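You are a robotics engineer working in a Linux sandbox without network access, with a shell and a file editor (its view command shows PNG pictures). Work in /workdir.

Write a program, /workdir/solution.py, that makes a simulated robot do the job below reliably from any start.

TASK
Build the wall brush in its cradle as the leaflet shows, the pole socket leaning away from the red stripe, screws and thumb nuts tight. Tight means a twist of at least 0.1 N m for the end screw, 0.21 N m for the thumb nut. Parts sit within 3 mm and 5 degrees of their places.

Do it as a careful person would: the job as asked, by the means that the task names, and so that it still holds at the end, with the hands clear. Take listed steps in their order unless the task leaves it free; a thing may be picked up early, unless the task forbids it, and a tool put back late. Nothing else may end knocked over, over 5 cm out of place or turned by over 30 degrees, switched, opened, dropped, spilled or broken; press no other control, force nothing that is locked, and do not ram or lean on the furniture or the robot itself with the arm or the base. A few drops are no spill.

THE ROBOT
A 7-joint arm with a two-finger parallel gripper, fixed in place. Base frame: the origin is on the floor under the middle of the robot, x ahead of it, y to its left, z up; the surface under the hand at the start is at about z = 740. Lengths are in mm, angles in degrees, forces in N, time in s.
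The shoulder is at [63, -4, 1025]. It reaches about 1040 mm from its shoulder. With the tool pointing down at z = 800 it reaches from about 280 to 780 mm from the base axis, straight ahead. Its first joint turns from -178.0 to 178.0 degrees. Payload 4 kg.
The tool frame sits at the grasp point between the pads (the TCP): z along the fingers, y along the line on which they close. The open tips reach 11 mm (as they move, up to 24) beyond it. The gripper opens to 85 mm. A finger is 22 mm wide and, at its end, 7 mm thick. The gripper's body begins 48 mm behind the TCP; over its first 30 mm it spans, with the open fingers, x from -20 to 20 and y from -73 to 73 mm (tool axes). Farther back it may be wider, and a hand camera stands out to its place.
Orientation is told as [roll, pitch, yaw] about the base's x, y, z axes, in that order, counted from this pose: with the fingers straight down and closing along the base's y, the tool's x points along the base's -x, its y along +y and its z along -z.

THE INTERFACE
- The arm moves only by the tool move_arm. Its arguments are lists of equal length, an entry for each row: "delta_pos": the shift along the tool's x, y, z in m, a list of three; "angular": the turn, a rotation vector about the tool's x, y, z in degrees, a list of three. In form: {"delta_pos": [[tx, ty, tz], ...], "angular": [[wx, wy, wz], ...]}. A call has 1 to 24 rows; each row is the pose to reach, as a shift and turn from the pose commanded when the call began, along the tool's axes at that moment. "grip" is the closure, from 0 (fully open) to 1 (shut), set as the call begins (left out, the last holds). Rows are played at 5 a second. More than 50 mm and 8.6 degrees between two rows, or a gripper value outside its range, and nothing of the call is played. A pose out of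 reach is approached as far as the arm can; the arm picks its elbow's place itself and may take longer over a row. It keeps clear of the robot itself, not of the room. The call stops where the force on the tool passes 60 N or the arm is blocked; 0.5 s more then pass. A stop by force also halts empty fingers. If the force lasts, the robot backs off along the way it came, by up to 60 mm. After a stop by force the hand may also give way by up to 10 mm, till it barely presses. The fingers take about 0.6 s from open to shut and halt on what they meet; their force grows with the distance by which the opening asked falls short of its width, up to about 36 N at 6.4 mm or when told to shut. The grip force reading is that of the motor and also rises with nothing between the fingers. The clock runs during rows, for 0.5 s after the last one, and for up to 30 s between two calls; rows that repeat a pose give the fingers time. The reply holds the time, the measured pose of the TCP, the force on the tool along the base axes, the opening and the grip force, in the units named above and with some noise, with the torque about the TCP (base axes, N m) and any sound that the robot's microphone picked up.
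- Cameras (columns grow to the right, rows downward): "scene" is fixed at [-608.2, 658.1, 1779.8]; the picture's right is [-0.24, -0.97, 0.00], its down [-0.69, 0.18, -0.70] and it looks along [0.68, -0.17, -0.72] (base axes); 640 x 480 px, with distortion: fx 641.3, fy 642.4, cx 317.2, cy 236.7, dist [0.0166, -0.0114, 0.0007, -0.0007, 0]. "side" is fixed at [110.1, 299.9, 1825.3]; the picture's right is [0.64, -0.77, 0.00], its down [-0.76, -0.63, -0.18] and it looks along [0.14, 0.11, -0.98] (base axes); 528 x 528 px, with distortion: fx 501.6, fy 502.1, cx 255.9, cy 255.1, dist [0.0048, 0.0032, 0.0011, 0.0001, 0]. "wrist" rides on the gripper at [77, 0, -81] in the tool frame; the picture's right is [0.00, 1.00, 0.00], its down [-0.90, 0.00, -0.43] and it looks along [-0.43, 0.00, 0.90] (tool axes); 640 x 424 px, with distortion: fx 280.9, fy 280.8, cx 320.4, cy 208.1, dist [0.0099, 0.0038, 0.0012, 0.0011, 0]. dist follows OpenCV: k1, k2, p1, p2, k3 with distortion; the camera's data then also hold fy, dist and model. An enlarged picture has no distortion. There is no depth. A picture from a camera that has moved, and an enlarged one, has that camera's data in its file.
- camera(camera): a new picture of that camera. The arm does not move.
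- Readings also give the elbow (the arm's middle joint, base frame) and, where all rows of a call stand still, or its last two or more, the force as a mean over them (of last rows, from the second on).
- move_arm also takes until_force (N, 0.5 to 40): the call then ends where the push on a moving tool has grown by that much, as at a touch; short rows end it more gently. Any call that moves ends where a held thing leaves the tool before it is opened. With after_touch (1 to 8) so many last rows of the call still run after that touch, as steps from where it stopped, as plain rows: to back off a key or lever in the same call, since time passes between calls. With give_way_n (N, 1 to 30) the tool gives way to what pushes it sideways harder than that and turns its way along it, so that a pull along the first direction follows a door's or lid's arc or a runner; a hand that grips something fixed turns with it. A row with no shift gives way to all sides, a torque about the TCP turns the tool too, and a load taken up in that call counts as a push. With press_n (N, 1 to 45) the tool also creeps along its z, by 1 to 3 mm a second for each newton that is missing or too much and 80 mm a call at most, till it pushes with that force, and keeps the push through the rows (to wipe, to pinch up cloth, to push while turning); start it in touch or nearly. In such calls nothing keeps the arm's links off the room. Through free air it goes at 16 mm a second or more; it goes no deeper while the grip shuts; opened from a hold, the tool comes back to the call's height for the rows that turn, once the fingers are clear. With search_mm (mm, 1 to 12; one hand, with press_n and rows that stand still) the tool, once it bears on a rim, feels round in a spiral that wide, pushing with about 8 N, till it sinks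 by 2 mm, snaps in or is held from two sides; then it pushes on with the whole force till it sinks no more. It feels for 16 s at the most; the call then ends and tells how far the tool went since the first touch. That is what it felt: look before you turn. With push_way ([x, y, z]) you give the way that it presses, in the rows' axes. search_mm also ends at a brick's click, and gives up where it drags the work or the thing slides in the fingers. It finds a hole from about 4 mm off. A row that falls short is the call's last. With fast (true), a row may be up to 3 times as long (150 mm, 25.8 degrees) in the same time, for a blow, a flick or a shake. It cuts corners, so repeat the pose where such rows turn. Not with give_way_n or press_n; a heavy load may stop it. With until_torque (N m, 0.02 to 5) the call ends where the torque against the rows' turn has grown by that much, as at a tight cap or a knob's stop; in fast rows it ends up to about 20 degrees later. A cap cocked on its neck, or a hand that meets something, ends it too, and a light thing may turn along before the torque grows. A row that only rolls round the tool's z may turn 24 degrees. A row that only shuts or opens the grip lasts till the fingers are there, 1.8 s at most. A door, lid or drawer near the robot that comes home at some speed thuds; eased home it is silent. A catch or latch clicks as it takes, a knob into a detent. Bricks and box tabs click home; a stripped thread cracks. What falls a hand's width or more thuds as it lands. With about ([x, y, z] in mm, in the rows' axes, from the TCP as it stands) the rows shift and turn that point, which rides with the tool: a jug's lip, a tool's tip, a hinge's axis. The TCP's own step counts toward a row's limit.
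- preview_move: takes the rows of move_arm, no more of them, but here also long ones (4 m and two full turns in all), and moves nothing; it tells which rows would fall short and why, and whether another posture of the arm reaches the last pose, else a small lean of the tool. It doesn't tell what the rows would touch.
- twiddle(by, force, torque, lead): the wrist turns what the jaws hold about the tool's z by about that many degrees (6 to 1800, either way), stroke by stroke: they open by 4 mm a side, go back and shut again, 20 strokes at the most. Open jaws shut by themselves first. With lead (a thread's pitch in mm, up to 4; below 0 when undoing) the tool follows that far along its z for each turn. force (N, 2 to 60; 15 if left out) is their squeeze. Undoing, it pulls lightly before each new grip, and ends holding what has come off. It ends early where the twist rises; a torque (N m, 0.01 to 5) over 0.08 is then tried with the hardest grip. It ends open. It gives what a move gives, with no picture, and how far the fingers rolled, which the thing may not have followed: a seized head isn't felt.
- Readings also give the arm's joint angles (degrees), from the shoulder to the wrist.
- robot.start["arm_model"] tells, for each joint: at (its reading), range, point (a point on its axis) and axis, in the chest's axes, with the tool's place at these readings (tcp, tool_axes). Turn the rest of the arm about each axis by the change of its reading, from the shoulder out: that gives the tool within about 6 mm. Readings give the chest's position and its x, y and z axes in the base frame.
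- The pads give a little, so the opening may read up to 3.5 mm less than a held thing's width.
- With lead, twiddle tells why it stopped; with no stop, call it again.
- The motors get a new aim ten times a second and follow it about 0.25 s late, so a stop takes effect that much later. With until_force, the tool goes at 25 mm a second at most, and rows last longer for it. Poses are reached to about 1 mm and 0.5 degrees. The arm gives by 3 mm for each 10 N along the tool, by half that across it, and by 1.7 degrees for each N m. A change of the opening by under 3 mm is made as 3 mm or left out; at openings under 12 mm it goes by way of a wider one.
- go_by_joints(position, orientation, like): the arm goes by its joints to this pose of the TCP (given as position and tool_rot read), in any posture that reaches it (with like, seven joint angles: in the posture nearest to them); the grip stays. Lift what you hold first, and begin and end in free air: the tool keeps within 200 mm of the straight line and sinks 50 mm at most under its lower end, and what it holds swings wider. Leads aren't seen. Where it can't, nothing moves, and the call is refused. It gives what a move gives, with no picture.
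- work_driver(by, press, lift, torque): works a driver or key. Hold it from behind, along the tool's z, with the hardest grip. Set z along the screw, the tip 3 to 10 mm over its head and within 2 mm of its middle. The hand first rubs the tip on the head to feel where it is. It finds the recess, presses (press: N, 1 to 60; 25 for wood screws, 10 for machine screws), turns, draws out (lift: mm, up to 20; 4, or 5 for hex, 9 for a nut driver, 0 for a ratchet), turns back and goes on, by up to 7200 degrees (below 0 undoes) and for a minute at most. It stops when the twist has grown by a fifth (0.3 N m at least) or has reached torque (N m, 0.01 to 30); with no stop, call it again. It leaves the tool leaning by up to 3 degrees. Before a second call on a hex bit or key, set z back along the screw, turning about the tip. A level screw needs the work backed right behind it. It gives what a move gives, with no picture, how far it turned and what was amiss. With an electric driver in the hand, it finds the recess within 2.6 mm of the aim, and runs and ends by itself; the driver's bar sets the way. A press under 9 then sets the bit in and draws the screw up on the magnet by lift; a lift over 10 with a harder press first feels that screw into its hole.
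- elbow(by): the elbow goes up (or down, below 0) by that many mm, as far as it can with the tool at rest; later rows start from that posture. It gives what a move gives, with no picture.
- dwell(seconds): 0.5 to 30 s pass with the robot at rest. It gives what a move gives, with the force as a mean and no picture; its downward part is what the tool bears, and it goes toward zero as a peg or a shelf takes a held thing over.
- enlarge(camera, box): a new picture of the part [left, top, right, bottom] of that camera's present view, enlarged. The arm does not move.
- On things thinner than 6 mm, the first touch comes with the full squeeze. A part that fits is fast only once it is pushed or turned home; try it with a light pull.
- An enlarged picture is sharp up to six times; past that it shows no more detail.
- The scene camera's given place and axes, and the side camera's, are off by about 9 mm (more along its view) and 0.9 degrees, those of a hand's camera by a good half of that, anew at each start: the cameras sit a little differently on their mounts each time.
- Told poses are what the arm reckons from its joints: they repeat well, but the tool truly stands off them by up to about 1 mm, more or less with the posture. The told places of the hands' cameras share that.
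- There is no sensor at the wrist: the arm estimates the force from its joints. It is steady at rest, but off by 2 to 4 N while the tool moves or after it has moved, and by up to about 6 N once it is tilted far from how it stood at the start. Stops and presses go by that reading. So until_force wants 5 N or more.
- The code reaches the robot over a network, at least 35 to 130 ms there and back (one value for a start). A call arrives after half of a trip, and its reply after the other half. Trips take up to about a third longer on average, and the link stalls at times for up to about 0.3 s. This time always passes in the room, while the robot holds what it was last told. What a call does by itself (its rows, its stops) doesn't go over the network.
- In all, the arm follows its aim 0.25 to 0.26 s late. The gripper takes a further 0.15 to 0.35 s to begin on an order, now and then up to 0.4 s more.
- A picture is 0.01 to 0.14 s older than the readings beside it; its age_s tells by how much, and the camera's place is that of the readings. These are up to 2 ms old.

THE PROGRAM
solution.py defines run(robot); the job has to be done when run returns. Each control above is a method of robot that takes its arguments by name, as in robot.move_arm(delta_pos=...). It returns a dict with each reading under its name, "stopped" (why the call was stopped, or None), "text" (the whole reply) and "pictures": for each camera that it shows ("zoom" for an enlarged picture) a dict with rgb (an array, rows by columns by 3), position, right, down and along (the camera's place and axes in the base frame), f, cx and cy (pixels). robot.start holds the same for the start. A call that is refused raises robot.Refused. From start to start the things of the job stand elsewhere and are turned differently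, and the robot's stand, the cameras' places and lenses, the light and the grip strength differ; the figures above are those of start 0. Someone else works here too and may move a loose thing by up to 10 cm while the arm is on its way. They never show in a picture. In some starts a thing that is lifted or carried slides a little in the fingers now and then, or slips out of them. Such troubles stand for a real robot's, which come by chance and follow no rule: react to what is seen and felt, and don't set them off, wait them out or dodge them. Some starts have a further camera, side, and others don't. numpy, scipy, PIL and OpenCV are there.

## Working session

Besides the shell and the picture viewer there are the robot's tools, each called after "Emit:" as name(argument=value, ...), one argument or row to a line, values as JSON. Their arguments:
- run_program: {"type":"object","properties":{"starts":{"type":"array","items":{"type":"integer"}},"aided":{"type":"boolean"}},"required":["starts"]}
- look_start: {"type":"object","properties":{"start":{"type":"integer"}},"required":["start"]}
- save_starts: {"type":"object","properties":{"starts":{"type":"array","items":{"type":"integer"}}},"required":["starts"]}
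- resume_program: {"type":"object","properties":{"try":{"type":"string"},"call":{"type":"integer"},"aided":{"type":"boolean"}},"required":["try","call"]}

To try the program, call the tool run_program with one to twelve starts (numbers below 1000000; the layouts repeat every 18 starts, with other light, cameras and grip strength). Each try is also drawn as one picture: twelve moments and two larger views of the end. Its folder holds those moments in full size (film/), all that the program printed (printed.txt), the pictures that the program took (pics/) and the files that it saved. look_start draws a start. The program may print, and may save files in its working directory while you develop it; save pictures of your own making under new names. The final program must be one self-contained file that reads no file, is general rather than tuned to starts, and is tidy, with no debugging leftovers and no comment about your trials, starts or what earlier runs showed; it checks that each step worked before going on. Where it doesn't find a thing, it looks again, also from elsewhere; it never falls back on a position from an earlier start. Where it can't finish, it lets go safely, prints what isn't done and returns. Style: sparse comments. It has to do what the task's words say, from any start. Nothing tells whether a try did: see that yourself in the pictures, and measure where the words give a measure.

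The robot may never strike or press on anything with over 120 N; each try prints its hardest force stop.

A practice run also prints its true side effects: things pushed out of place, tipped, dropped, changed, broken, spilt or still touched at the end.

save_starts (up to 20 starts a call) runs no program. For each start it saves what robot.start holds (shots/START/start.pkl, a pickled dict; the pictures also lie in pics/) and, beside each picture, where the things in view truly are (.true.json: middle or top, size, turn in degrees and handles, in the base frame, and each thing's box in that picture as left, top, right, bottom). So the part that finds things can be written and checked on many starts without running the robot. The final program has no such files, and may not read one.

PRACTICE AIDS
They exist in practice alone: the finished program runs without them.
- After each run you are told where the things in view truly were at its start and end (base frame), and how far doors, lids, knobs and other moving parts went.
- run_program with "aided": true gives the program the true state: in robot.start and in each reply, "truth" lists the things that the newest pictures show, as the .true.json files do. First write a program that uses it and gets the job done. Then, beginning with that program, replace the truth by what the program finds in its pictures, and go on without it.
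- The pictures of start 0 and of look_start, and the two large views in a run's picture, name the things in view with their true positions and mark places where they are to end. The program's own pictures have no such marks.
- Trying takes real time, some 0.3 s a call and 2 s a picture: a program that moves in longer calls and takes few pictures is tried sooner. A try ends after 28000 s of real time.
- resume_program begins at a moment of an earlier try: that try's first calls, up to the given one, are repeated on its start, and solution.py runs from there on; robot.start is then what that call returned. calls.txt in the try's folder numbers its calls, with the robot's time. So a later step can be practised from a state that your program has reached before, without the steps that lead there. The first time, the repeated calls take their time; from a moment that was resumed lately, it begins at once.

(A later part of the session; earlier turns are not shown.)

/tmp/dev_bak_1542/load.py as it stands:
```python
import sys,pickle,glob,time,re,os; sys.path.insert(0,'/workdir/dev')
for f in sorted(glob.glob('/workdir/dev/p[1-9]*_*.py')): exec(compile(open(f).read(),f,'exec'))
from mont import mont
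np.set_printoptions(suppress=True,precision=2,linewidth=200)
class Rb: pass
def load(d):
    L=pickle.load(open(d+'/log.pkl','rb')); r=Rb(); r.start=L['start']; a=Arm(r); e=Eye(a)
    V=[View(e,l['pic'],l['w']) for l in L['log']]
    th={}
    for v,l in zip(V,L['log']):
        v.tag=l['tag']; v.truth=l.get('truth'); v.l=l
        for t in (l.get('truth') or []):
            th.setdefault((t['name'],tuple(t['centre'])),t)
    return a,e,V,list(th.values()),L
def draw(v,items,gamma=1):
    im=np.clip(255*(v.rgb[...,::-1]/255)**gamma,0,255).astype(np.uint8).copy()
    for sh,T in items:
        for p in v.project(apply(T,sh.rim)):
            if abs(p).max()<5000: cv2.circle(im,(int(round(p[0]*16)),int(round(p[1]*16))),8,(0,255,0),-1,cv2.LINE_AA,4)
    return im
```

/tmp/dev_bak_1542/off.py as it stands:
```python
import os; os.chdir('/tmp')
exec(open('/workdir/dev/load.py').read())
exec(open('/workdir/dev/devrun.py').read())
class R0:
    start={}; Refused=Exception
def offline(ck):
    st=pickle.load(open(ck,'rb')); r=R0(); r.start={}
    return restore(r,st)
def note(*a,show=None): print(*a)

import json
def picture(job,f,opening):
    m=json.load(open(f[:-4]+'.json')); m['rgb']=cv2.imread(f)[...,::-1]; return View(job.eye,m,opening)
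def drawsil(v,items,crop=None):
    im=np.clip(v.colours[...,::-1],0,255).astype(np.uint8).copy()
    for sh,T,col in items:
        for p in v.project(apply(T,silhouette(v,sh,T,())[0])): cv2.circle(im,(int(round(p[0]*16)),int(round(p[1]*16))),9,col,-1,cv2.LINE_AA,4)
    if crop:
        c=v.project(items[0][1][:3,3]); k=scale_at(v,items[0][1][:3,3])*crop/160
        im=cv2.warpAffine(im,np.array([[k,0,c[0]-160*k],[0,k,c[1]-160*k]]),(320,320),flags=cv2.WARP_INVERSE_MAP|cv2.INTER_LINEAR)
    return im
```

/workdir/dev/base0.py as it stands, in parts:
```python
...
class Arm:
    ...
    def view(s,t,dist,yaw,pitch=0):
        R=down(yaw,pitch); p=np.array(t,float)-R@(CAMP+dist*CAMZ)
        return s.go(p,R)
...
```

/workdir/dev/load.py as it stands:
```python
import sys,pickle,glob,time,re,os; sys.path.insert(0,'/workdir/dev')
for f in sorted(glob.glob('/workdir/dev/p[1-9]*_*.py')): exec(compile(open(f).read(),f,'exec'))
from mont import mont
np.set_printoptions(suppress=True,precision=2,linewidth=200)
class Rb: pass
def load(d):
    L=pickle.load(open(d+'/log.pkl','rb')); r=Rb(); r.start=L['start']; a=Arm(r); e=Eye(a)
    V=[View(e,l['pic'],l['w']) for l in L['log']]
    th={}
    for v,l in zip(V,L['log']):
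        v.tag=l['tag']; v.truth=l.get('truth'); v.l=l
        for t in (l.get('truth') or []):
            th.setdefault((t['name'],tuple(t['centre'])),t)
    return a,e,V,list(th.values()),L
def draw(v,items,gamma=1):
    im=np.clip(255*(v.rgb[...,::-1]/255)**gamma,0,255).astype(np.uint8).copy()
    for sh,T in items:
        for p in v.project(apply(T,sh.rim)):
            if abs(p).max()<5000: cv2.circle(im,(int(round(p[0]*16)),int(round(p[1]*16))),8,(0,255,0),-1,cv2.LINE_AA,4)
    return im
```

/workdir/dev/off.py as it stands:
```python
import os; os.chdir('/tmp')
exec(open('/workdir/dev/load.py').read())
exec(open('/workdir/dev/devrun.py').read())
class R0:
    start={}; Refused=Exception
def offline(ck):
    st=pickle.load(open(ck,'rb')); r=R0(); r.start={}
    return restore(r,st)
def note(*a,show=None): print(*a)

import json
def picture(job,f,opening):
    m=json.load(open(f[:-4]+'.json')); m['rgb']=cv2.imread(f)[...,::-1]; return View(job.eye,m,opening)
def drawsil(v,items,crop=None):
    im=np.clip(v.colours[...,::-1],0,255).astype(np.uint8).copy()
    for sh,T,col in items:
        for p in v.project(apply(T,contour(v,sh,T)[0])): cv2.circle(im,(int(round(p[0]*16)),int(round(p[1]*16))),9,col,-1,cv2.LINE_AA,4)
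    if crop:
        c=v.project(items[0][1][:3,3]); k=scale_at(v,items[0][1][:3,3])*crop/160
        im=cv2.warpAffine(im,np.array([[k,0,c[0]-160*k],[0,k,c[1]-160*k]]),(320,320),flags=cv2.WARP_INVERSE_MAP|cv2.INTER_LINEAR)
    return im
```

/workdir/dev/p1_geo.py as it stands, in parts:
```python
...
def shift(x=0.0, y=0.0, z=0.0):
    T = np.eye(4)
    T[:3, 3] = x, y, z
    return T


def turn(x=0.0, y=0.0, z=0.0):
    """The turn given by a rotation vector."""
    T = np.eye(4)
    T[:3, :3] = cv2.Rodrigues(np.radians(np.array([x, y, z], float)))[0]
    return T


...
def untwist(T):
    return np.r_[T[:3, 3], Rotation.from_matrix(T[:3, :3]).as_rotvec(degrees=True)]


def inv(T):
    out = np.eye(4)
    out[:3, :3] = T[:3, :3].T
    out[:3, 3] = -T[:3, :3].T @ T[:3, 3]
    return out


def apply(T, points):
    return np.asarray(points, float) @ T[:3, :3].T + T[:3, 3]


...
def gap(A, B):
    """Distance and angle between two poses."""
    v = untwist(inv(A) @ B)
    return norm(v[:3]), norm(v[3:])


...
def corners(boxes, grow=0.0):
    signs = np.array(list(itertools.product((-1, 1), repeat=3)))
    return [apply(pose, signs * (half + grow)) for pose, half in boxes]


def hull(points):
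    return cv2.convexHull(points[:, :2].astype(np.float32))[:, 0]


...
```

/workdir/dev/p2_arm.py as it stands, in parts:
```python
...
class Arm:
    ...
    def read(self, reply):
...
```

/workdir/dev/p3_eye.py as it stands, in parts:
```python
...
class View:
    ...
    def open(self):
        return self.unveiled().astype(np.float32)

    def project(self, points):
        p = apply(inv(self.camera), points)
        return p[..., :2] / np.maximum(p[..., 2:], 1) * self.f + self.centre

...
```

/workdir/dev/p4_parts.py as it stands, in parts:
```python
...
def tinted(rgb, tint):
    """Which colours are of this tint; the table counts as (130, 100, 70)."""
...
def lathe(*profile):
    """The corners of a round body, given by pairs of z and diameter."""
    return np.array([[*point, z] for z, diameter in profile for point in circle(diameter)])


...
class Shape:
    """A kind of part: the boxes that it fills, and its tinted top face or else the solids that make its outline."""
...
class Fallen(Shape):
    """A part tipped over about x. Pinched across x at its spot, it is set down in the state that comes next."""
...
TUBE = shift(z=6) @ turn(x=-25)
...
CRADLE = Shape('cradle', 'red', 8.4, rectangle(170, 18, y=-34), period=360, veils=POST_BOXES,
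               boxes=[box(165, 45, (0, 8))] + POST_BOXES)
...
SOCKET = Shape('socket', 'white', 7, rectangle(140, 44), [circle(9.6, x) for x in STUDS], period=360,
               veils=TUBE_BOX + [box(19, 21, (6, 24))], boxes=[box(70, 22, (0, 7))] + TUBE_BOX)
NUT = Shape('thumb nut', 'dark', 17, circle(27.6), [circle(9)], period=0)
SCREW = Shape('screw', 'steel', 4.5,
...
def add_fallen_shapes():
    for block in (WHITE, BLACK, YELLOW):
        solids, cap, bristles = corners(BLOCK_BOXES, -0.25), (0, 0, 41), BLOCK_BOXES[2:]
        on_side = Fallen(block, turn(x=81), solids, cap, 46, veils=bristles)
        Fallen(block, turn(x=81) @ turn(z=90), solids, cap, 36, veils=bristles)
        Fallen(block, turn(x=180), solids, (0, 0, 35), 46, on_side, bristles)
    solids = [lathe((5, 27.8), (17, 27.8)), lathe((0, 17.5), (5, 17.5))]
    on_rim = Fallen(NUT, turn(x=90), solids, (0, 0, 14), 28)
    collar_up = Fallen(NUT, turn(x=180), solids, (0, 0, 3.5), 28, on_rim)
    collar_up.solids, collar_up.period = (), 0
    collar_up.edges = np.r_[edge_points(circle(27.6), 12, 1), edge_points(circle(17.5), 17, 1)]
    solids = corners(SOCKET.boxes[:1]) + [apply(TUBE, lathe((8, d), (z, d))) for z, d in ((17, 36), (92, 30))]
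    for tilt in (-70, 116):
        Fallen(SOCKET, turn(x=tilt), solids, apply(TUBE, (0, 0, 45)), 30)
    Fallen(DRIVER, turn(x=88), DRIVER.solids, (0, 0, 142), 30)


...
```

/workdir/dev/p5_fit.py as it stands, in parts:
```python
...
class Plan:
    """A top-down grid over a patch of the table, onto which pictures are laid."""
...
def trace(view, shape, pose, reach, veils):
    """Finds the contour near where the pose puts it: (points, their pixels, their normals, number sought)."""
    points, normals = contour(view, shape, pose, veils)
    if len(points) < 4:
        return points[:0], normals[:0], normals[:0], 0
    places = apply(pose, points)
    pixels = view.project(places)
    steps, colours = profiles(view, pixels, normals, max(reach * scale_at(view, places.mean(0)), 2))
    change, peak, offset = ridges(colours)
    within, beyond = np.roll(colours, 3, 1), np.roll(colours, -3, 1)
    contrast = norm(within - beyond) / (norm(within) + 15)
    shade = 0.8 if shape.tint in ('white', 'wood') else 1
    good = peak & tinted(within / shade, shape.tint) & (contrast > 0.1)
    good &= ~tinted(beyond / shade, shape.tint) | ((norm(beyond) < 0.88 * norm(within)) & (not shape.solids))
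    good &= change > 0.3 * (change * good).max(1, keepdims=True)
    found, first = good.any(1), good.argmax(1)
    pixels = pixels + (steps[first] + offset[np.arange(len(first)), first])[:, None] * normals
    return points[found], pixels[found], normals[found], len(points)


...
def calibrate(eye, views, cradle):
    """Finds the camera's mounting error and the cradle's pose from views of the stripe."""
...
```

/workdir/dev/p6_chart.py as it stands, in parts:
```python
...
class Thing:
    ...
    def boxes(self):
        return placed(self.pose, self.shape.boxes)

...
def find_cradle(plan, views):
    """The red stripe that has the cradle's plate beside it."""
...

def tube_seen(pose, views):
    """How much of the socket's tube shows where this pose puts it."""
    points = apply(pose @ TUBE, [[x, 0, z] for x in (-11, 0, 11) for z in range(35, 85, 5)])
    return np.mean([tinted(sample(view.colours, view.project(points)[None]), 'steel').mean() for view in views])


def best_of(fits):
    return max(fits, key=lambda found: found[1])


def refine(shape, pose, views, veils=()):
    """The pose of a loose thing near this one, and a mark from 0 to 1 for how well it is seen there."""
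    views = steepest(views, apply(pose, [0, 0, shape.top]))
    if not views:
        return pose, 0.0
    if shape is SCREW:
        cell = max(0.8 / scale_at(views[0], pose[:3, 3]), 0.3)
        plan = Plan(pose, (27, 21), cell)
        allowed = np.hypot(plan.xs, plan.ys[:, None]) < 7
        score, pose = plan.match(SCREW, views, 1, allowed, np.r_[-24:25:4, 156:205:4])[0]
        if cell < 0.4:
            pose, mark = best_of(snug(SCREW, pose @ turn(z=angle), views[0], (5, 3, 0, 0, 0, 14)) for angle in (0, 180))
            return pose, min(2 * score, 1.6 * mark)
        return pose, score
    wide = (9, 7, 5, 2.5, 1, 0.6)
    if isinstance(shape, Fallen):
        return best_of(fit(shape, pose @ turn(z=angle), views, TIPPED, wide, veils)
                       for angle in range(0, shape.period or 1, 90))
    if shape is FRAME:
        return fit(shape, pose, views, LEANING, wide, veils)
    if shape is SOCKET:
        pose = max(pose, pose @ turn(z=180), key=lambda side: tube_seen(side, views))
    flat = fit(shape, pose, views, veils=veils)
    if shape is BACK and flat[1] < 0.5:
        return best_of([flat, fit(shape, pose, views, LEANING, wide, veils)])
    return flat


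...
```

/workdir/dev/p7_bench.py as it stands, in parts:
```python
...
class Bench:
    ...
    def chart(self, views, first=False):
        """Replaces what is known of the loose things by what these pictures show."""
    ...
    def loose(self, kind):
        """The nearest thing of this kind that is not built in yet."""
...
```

View /tmp/m.png

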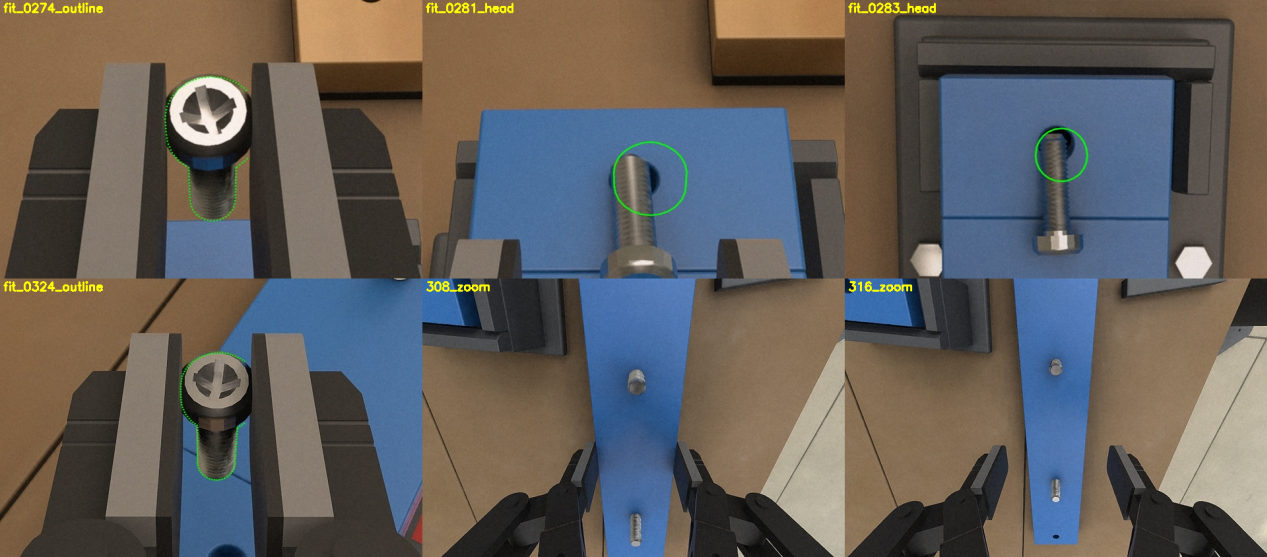

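```bash
cd /workdir; cat >> dev/off.py <<'E'
def zooms(d): return sorted(glob.glob(f'/workdir/runs/{d}/pics/*_zoom.png'),key=lambda f:int(os.path.basename(f).split('_')[0]))
def shots(d,job):
    """{call number: View} of a try"""
    calls=[int(l.split()[0].rstrip('.:')) for l in open(f'/workdir/runs/{d}/calls.txt') if 'enlarge' in l]
    w={int(l.split()[0]):float(l.split(' w')[-1].split()[0]) for l in (x.split(' q[')[0] for x in open(f'/workdir/runs/{d}/moves.txt'))}
    class D(dict):
        def __missing__(s,n): return picture(job,s.files[n],w[max(k for k in w if k<=n)])
    o=D(); o.files=dict(zip(calls,zooms(d))); return o
def tile(ims,cols,scale=1,out='/tmp/m.png'):
    ims=[cv2.resize(i,None,fx=scale,fy=scale,interpolation=cv2.INTER_AREA) for i in ims]
    h,w=max(i.shape[0] for i in ims),max(i.shape[1] for i in ims)
    ims=[np.pad(i,((0,h-i.shape[0]),(0,w-i.shape[1]),(0,0))) for i in ims]; ims+=[ims[0]*0]*(-len(ims)%cols)
    cv2.imwrite(out,np.vstack([np.hstack(ims[i:i+cols]) for i in range(0,len(ims),cols)]))
def cks(d): return sorted(glob.glob(f'/workdir/runs/{d}/ck_*.pkl'))
import glob
E
head -12 runs/023_start61/calls.txt | cut -c1-150; grep -c enlarge runs/023_start61/calls.txt; ls runs/023_start61/pics/*zoom.png | wc -l; grep "chart socket" runs/02[03]*/notes.txt | cut -c1-140; cp runs/023_start61/fit_0376_sight.jpg /tmp/a.jpg
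```

```text
1 1.1 s move_arm
2 4.5 s move_arm
3 5.7 s move_arm
4 5.8 s enlarge
5 7.9 s move_arm
6 8.0 s enlarge
7 10.0 s move_arm
8 10.1 s enlarge
9 12.2 s move_arm
10 12.3 s enlarge
11 14.3 s move_arm
12 14.4 s enlarge
112
112
runs/020_start19/notes.txt:37 chart socket [0.87, 0.44, 0.37, 0.28] [true [-0.6  2.4  0.3] y0 t0]
runs/020_start20/notes.txt:34 chart socket [0.84, 0.46, 0.35, 0.24] [true [-1.2  1.9  0.3] y0 t0]
runs/020_start21/notes.txt:49 chart socket [0.8, 0.45, 0.37, 0.28] [true [1.9 0.5 0.3] y0 t0]
runs/020_start23/notes.txt:40 chart socket [0.8, 0.46, 0.45, 0.26] [true [ 2.5 -1.6  0.3] y-0 t0]
runs/020_start24/notes.txt:34 chart socket [0.87, 0.46, 0.46, 0.27] [true [ 1.2 -2.2  0.3] y0 t0]
runs/020_start25/notes.txt:37 chart socket [0.86, 0.44, 0.43, 0.23] [true [ 26.3 -16.8   0.3] y-180 t0]
runs/020_start26/notes.txt:34 chart socket [0.85, 0.47, 0.46, 0.29] [true [ 1.8 -2.2  0.3] y0 t0]
runs/020_start27/notes.txt:36 chart socket [0.86, 0.48, 0.45, 0.26] [true [-2.1 -0.9  0.3] y-1 t0]
runs/023_start37/notes.txt:34 chart socket [0.86, 0.43, 0.42, 0.24] [true [ 1.1 -1.7  0.3] y0 t0]
runs/023_start38/notes.txt:35 chart socket [0.85, 0.43, 0.37, 0.26] [true [-0.8  0.8  0.3] y0 t0]
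runs/023_start39/notes.txt:35 chart socket [0.82, 0.46, 0.46, 0.26] [true [0.8 0.3 0.3] y-0 t0]
runs/023_start41/notes.txt:33 chart socket [0.85, 0.47, 0.47] [true [-0.1 -0.8  0.3] y-0 t0]
runs/023_start41/notes.txt:349 chart socket [0.85, 0.48, 0.46, 0.26] [true [-0.2 -1.   0.3] y-0 t0]
runs/023_start42/notes.txt:34 chart socket [0.87, 0.46, 0.45, 0.26] [true [-0.7  0.2  0.3] y0 t0]
runs/023_start45/notes.txt:38 chart socket [0.54, 0.33, 0.32, 0.23] [true [0.6 0.  0.3] y-1 t0]
runs/023_start48/notes.txt:35 chart socket [0.83, 0.45, 0.44, 0.26] [true [ 1.7 -1.   0.3] y1 t0]
runs/023_start49/notes.txt:40 chart socket [0.84, 0.45, 0.44, 0.27] [true [-1.3 -1.4  0.3] y0 t0]
runs/023_start49/notes.txt:491 chart socket [0.84, 0.46, 0.45, 0.27] [true [-1.4 -1.3  0.3] y0 t0]
runs/023_start49/notes.txt:526 chart socket [0.84, 0.46, 0.46, 0.25] [true [-1.4 -1.3  0.3] y0 t0]
runs/023_start49/notes.txt:556 chart socket [0.85, 0.47, 0.46, 0.24] [true [-1.6 -1.3  0.3] y0 t0]
runs/023_start49/notes.txt:590 chart socket [0.86, 0.47, 0.46, 0.26] [true [-1.5 -1.1  0.3] y0 t0]
runs/023_start49/notes.txt:622 chart socket [0.84, 0.46, 0.46, 0.27] [true [-1.4 -1.5  0.3] y0 t0]
runs/023_start49/notes.txt:653 chart socket [0.84, 0.46, 0.45, 0.27] [true [-1.7 -1.4  0.3] y0 t0]
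runs/023_start49/notes.txt:681 chart socket [0.85, 0.46, 0.45, 0.33] [true [-1.6 -1.1  0.3] y0 t0]
runs/023_start49/notes.txt:712 chart socket [0.83, 0.45, 0.45, 0.23] [true [-1.6 -1.3  0.3] y0 t0]
runs/023_start49/notes.txt:743 chart socket [0.85, 0.46, 0.43, 0.32] [true [-1.8 -1.2  0.3] y0 t0]
runs/023_start49/notes.txt:772 chart socket [0.86, 0.46, 0.44, 0.24] [true [-1.5 -1.3  0.3] y0 t0]
runs/023_start49/notes.txt:807 chart socket [0.86, 0.46, 0.43, 0.33] [true [-1.9 -1.2  0.3] y0 t0]
runs/023_start49/notes.txt:841 chart socket [0.84, 0.46, 0.46, 0.32] [true [-1.7 -1.1  0.3] y0 t0]
runs/023_start49/notes.txt:875 chart socket [0.81, 0.43, 0.43, 0.22] [true [-1.7 -1.2  0.3] y0 t0]
runs/023_start49/notes.txt:906 chart socket [0.84, 0.46, 0.45, 0.26] [true [-1.5 -1.2  0.3] y0 t0]
runs/023_start49/notes.txt:938 chart socket [0.85, 0.46, 0.43, 0.26] [true [-1.3 -1.4  0.3] y0 t0]
runs/023_start49/notes.txt:969 chart socket [0.85, 0.46, 0.44, 0.27] [true [-1.4 -1.4  0.3] y0 t0]
runs/023_start49/notes.txt:999 chart socket [0.84, 0.46, 0.43, 0.26] [true [-1.5 -1.4  0.3] y0 t0]
runs/023_start49/notes.txt:1032 chart socket [0.86, 0.46, 0.41, 0.24] [true [-1.6 -1.2  0.3] y0 t0]
runs/023_start49/notes.txt:1062 chart socket [0.83, 0.46, 0.45, 0.32] [true [ 10.7 -29.5   0.3] y-180 t0]
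runs/023_start49/notes.txt:1093 chart socket [0.85, 0.46, 0.44, 0.24] [true [-1.6 -1.3  0.3] y0 t0]
runs/023_start49/notes.txt:1123 chart socket [0.79, 0.45, 0.41, 0.27] [true [-1.9 -1.3  0.3] y0 t0]
runs/023_start49/notes.txt:1156 chart socket [0.84, 0.46, 0.45, 0.24] [true [-1.3 -1.4  0.3] y0 t0]
runs/023_start49/notes.txt:1190 chart socket [0.85, 0.46, 0.45, 0.24] [true [-1.6 -1.3  0.3] y0 t0]
runs/023_start49/notes.txt:1223 chart socket [0.84, 0.46, 0.44, 0.27] [true [-1.6 -1.2  0.3] y0 t0]
runs/023_start49/notes.txt:1256 chart socket [0.86, 0.46, 0.39, 0.24] [true [-1.5 -1.4  0.3] y0 t0]
runs/023_start49/notes.txt:1289 chart socket [0.84, 0.46, 0.45, 0.23] [true [-1.6 -1.3  0.3] y0 t0]
runs/023_start49/notes.txt:1322 chart socket [0.84, 0.46, 0.45, 0.26] [true [-1.5 -1.2  0.3] y0 t0]
runs/023_start49/notes.txt:1353 chart socket [0.85, 0.46, 0.44, 0.24] [true [-1.6 -1.6  0.3] y0 t0]
runs/023_start49/notes.txt:1383 chart socket [0.84, 0.46, 0.45, 0.33] [true [-1.7 -1.3  0.3] y0 t0]
runs/023_start49/notes.txt:1414 chart socket [0.85, 0.47, 0.4, 0.25] [true [-1.6 -1.2  0.3] y0 t0]
runs/023_start49/notes.txt:1444 chart socket [0.85, 0.47, 0.4, 0.24] [true [-1.5 -1.3  0.3] y0 t0]
runs/023_start49/notes.txt:1473 chart socket [0.84, 0.46, 0.45, 0.24] [true [-1.4 -1.2  0.3] y0 t0]
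runs/023_start49/notes.txt:1503 chart socket [0.85, 0.47, 0.46, 0.33] [true [-1.8 -1.2  0.3] y0 t0]
runs/023_start49/notes.txt:1533 chart socket [0.85, 0.46, 0.46, 0.25] [true [-1.4 -1.3  0.3] y0 t0]
runs/023_start49/notes.txt:1569 chart socket [0.85, 0.46, 0.39, 0.25] [true [-1.5 -1.3  0.3] y0 t0]
runs/023_start49/notes.txt:1599 chart socket [0.85, 0.46, 0.46, 0.27] [true [-1.7 -1.4  0.3] y0 t0]
runs/023_start49/notes.txt:1635 chart socket [0.85, 0.46, 0.46, 0.24] [true [-1.1 -1.4  0.3] y0 t0]
runs/023_start49/notes.txt:1663 chart socket [0.82, 0.45, 0.43, 0.21] [true [-1.8 -1.3  0.3] y0 t0]
runs/023_start49/notes.txt:1695 chart socket [0.82, 0.46, 0.45, 0.26] [true [-1.3 -1.1  0.3] y0 t0]
runs/023_start49/notes.txt:1728 chart socket [0.85, 0.46, 0.45, 0.23] [true [-1.5 -1.4  0.3] y0 t0]
runs/023_start49/notes.txt:1761 chart socket [0.85, 0.46, 0.46, 0.27] [true [ 10.8 -29.4   0.3] y-180 t0]
runs/023_start49/notes.txt:1796 chart socket [0.84, 0.46, 0.46, 0.33] [true [-1.6 -1.1  0.3] y0 t0]
runs/023_start49/notes.txt:1829 chart socket [0.85, 0.47, 0.45, 0.26] [true [ 10.9 -29.5   0.3] y-180 t0]
runs/023_start49/notes.txt:1858 chart socket [0.85, 0.47, 0.46, 0.24] [true [-1.4 -1.2  0.3] y0 t0]
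runs/023_start49/notes.txt:1890 chart socket [0.84, 0.46, 0.45, 0.27] [true [-1.5 -1.2  0.3] y0 t0]
runs/023_start49/notes.txt:1919 chart socket [0.85, 0.45, 0.45, 0.29] [true [-1.6 -1.2  0.3] y0 t0]
runs/023_start49/notes.txt:1951 chart socket [0.85, 0.46, 0.46, 0.24] [true [-1.6 -1.3  0.3] y0 t0]
runs/023_start49/notes.txt:1986 chart socket [0.82, 0.47, 0.46, 0.27] [true [-1.  -1.6  0.3] y0 t0]
runs/023_start49/notes.txt:2014 chart socket [0.86, 0.46, 0.45, 0.24] [true [-1.5 -1.3  0.3] y0 t0]
runs/023_start49/notes.txt:2047 chart socket [0.86, 0.46, 0.46, 0.24] [true [-1.5 -1.3  0.3] y0 t0]
runs/023_start49/notes.txt:2079 chart socket [0.83, 0.46, 0.41, 0.23] [true [-1.5 -1.2  0.3] y0 t0]
runs/023_start49/notes.txt:2112 chart socket [0.84, 0.46, 0.43, 0.27] [true [-1.5 -1.4  0.3] y0 t0]
runs/023_start49/notes.txt:2144 chart socket [0.81, 0.45, 0.44, 0.31] [true [-1.5 -1.1  0.3] y0 t0]
runs/023_start49/notes.txt:2173 chart socket [0.84, 0.46, 0.45, 0.27] [true [-1.7 -1.2  0.3] y0 t0]
runs/023_start49/notes.txt:2201 chart socket [0.85, 0.46, 0.45, 0.27] [true [-1.4 -1.2  0.3] y0 t0]
runs/023_start49/notes.txt:2233 chart socket [0.84, 0.46, 0.39, 0.27] [true [-1.4 -1.4  0.3] y0 t0]
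runs/023_start49/notes.txt:2265 chart socket [0.84, 0.46, 0.46, 0.26] [true [-1.7 -1.2  0.3] y0 t0]
runs/023_start49/notes.txt:2299 chart socket [0.84, 0.45, 0.45, 0.32] [true [-1.5 -1.2  0.3] y0 t0]
runs/023_start49/notes.txt:2331 chart socket [0.84, 0.46, 0.46, 0.26] [true [-1.5 -1.2  0.3] y0 t0]
runs/023_start51/notes.txt:35 chart socket [0.85, 0.45, 0.44, 0.25] [true [0.7 1.2 0.3] y-0 t0]
runs/023_start52/notes.txt:41 chart socket [0.9, 0.48, 0.45, 0.34] [true [ 0.9 -0.5  0.3] y0 t0]
runs/023_start54/notes.txt:45 chart socket [0.86, 0.43, 0.42, 0.26] [true [-0.5 -0.1  0.3] y0 t0]
runs/023_start54/notes.txt:305 chart socket [0.88, 0.47, 0.45, 0.28] [true [-0.8 -0.   0.3] y0 t0]
runs/023_start54/notes.txt:337 chart socket [0.89, 0.48, 0.47, 0.31] [true [-0.6  0.3  0.3] y0 t0]
runs/023_start61/notes.txt:36 chart socket [0.84, 0.43, 0.37, 0.27] [true [ 23.2 -17.8   0.3] y-180 t0]
```

View /tmp/a.jpg

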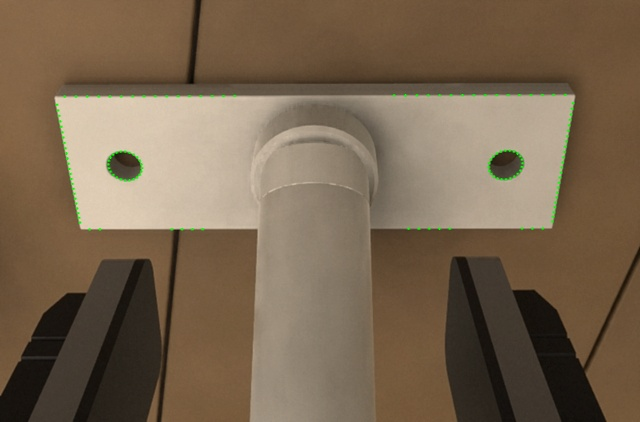

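```bash
cd /workdir; python3 - <<'E'
p='dev/p6_chart.py'; s=open(p).read()
old=s[s.index("def tube_seen"):s.index("def best_of")]
new='''def socket_seen(pose, view):
    """The pixels that a socket at this pose accounts for, less those that speak against it."""
    mask = np.zeros(view.open.shape, np.uint8)
    for solid in SOCKET_SOLIDS:
        cv2.fillConvexPoly(mask, hull(np.clip(view.project(apply(pose, solid)), -2e4, 2e4)).astype(np.int32), 1)
    return ((tinted(view.colours, 'steel') - 0.6) * view.open * mask).sum()


'''
s=s.replace(old,new).replace("key=lambda side: tube_seen(side, views))","key=lambda side: sum(socket_seen(side, view) for view in views))")
open(p,'w').write(s)
p='dev/p4_parts.py'; s=open(p).read()
s=s.replace("""    solids = corners(SOCKET.boxes[:1]) + [apply(TUBE, lathe((8, d), (z, d))) for z, d in ((17, 36), (92, 30))]
    for tilt in (-70, 116):
        Fallen(SOCKET, turn(x=tilt), solids, apply(TUBE, (0, 0, 45)), 30)""","""    for tilt in (-70, 116):
        Fallen(SOCKET, turn(x=tilt), SOCKET_SOLIDS, apply(TUBE, (0, 0, 45)), 30)""")
s=s.replace("""NUT = Shape('thumb nut'""","""SOCKET_SOLIDS = corners(SOCKET.boxes[:1]) + [apply(TUBE, lathe((8, d), (z, d))) for z, d in ((17, 36), (92, 30))]
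NUT = Shape('thumb nut'""")
open(p,'w').write(s)
p='dev/p5_fit.py'; s=open(p).read()
s=s.replace("""    good &= change > 0.3""","""    good &= ~tinted(beyond, 'blue') | (shape is not CRADLE)
    good &= change > 0.3""")
open(p,'w').write(s)
E
cat > /tmp/c1.py <<'E'
exec(open('/workdir/dev/off.py').read())
import sys,re
def note(*a,show=None):
    if a[0]=='chart' and a[1] in('tool block','socket'): print('    ',a[1],a[2][:2],end='')
def err(*a): return ''
for d in sys.argv[1:]:
    ck=[c for c in cks(d) if offline.__name__ and pickle.load(open(c,'rb'))['things']][0]
    job=offline(ck); S=shots(d,job); old=job.eye.error.copy(); oldc=job.cradle.pose.copy()
    n,k=[(int(l.split()[0]),int(l.split()[-1])) for l in open(f'/workdir/runs/{d}/notes.txt') if ' calibrated' in l][0]
    ns=[m for m in S.files if m<=n]; cal=[S[m] for m in ns[-k:]]; sur=[S[m] for m in ns[-k-7:-k]]
    job.eye.error=np.eye(4); arm=job.arm
    plan=Plan(shift(*arm.shoulder[:2],740)@turn(z=job.middle-90)@shift(y=560),(600,380),3)
    c0=find_cradle(plan,sur); c,share=calibrate(job.eye,cal,c0)
    print(d,round(share,2),untwist(inv(c)@c0)[[0,1,5]],'change',untwist(inv(old)@job.eye.error),untwist(inv(oldc)@c)[[0,1,5]],end='')
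    job.cradle.pose=c; so=[t.pose for t in job.things if t.shape is SOCKET][0]; job.chart(sur,first=True)
    print('  flip',round(gap(so,job.loose(SOCKET).pose)[1]))
E
python3 /tmp/c1.py 023_start45 020_start27 023_start54 023_start61 020_start25 023_start49 023_start41 023_start42 023_start48 023_start52 2>&1 | cut -c1-250
cat > /tmp/c2.py <<'E'
exec(open('/workdir/dev/off.py').read())
d='023_start61'; job=offline([c for c in cks(d) if '0370' in c][0]); v=shots(d,job)[376]; T=job.loose(SOCKET).pose
print(socket_seen(T,v),socket_seen(T@turn(z=180),v))
E
python3 /tmp/c2.py
```

```text
023_start45 0.8 [-6.6  4.8  1.5] change [-0.   0.3  4.7  0.2  0.  -0.1] [ 1.4  0.1 -0. ]     tool block [0.57, 0.22]     socket [0.66, 0.4]  flip 0
020_start27 0.98 [-9.4 -4.6  1.9] change [ 0.   0.1  0.1  0.  -0.  -0. ] [ 0.  0. -0.]     tool block [0.79, 0.3]     socket [0.87, 0.48]  flip 0
023_start54 0.99 [ 2.8  3.6 -1.9] change [ 0. -0.  0. -0. -0. -0.] [ 0.  0. -0.]     tool block [0.78, 0.33]     socket [0.86, 0.43]  flip 0
023_start61 1.0 [-5.9 -4.2 -0.1] change [0. 0. 0. 0. 0. 0.] [0. 0. 0.]     tool block [0.75, 0.26]     socket [0.84, 0.43]  flip 180
020_start25 1.0 [ 1.3 -8.2 -0.9] change [0. 0. 0. 0. 0. 0.] [0. 0. 0.]     tool block [0.82, 0.27]     socket [0.86, 0.44]  flip 180
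023_start49 1.0 [-11.2  -8.8   1.7] change [0. 0. 0. 0. 0. 0.] [0. 0. 0.]     tool block [0.8, 0.42]     socket [0.84, 0.45]  flip 0
023_start41 1.0 [0.4 1.2 0.1] change [0. 0. 0. 0. 0. 0.] [0. 0. 0.]     tool block [0.79, 0.27]     socket [0.85, 0.47]  flip 0
023_start42 1.0 [ 0.1 -1.7  0.3] change [0. 0. 0. 0. 0. 0.] [0. 0. 0.]     tool block [0.82, 0.31]     socket [0.87, 0.46]  flip 0
023_start48 1.0 [0.1 1.9 0.1] change [0. 0. 0. 0. 0. 0.] [0. 0. 0.]     tool block [0.71, 0.36]     socket [0.83, 0.45]  flip 0
023_start52 1.0 [-0.4 -2.6 -1.8] change [0. 0. 0. 0. 0. 0.] [0. 0. 0.]     tool block [0.75, 0.2]     socket [0.9, 0.48]  flip 0
25252.135 31102.828
```

```bash
cd /workdir; ls dev; wc -l dev/p*.py; ls runs | tail -30
```

```text
base0.py
build.py
cal0.py
cal1.npy
devrun.py
e1.py
e2.py
e3.py
e4.py
e5.py
e6.py
ev1.py
ev2.py
ex1.py
ex2.py
ex3.py
ex4.py
lay.py
load.py
mock.py
mont.py
n.sh
off.py
p1_geo.py
p2_arm.py
p3_eye.py
p4_parts.py
p5_fit.py
p6_chart.py
p7_bench.py
p8_hand.py
p9_job.py
tr.py
tri.py
  199 dev/p1_geo.py
  218 dev/p2_arm.py
  102 dev/p3_eye.py
  135 dev/p4_parts.py
  229 dev/p5_fit.py
  121 dev/p6_chart.py
  207 dev/p7_bench.py
  340 dev/p8_hand.py
  283 dev/p9_job.py
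 1834 total
012_start17
013_start17
014_start17
015_start17
016_start17
017_start17
018_start17
019_start17
020_start19
020_start20
020_start21
020_start23
020_start24
020_start25
020_start26
020_start27
021_start19
022_start19
023_start37
023_start38
023_start39
023_start41
023_start42
023_start45
023_start48
023_start49
023_start51
023_start52
023_start54
023_start61
```

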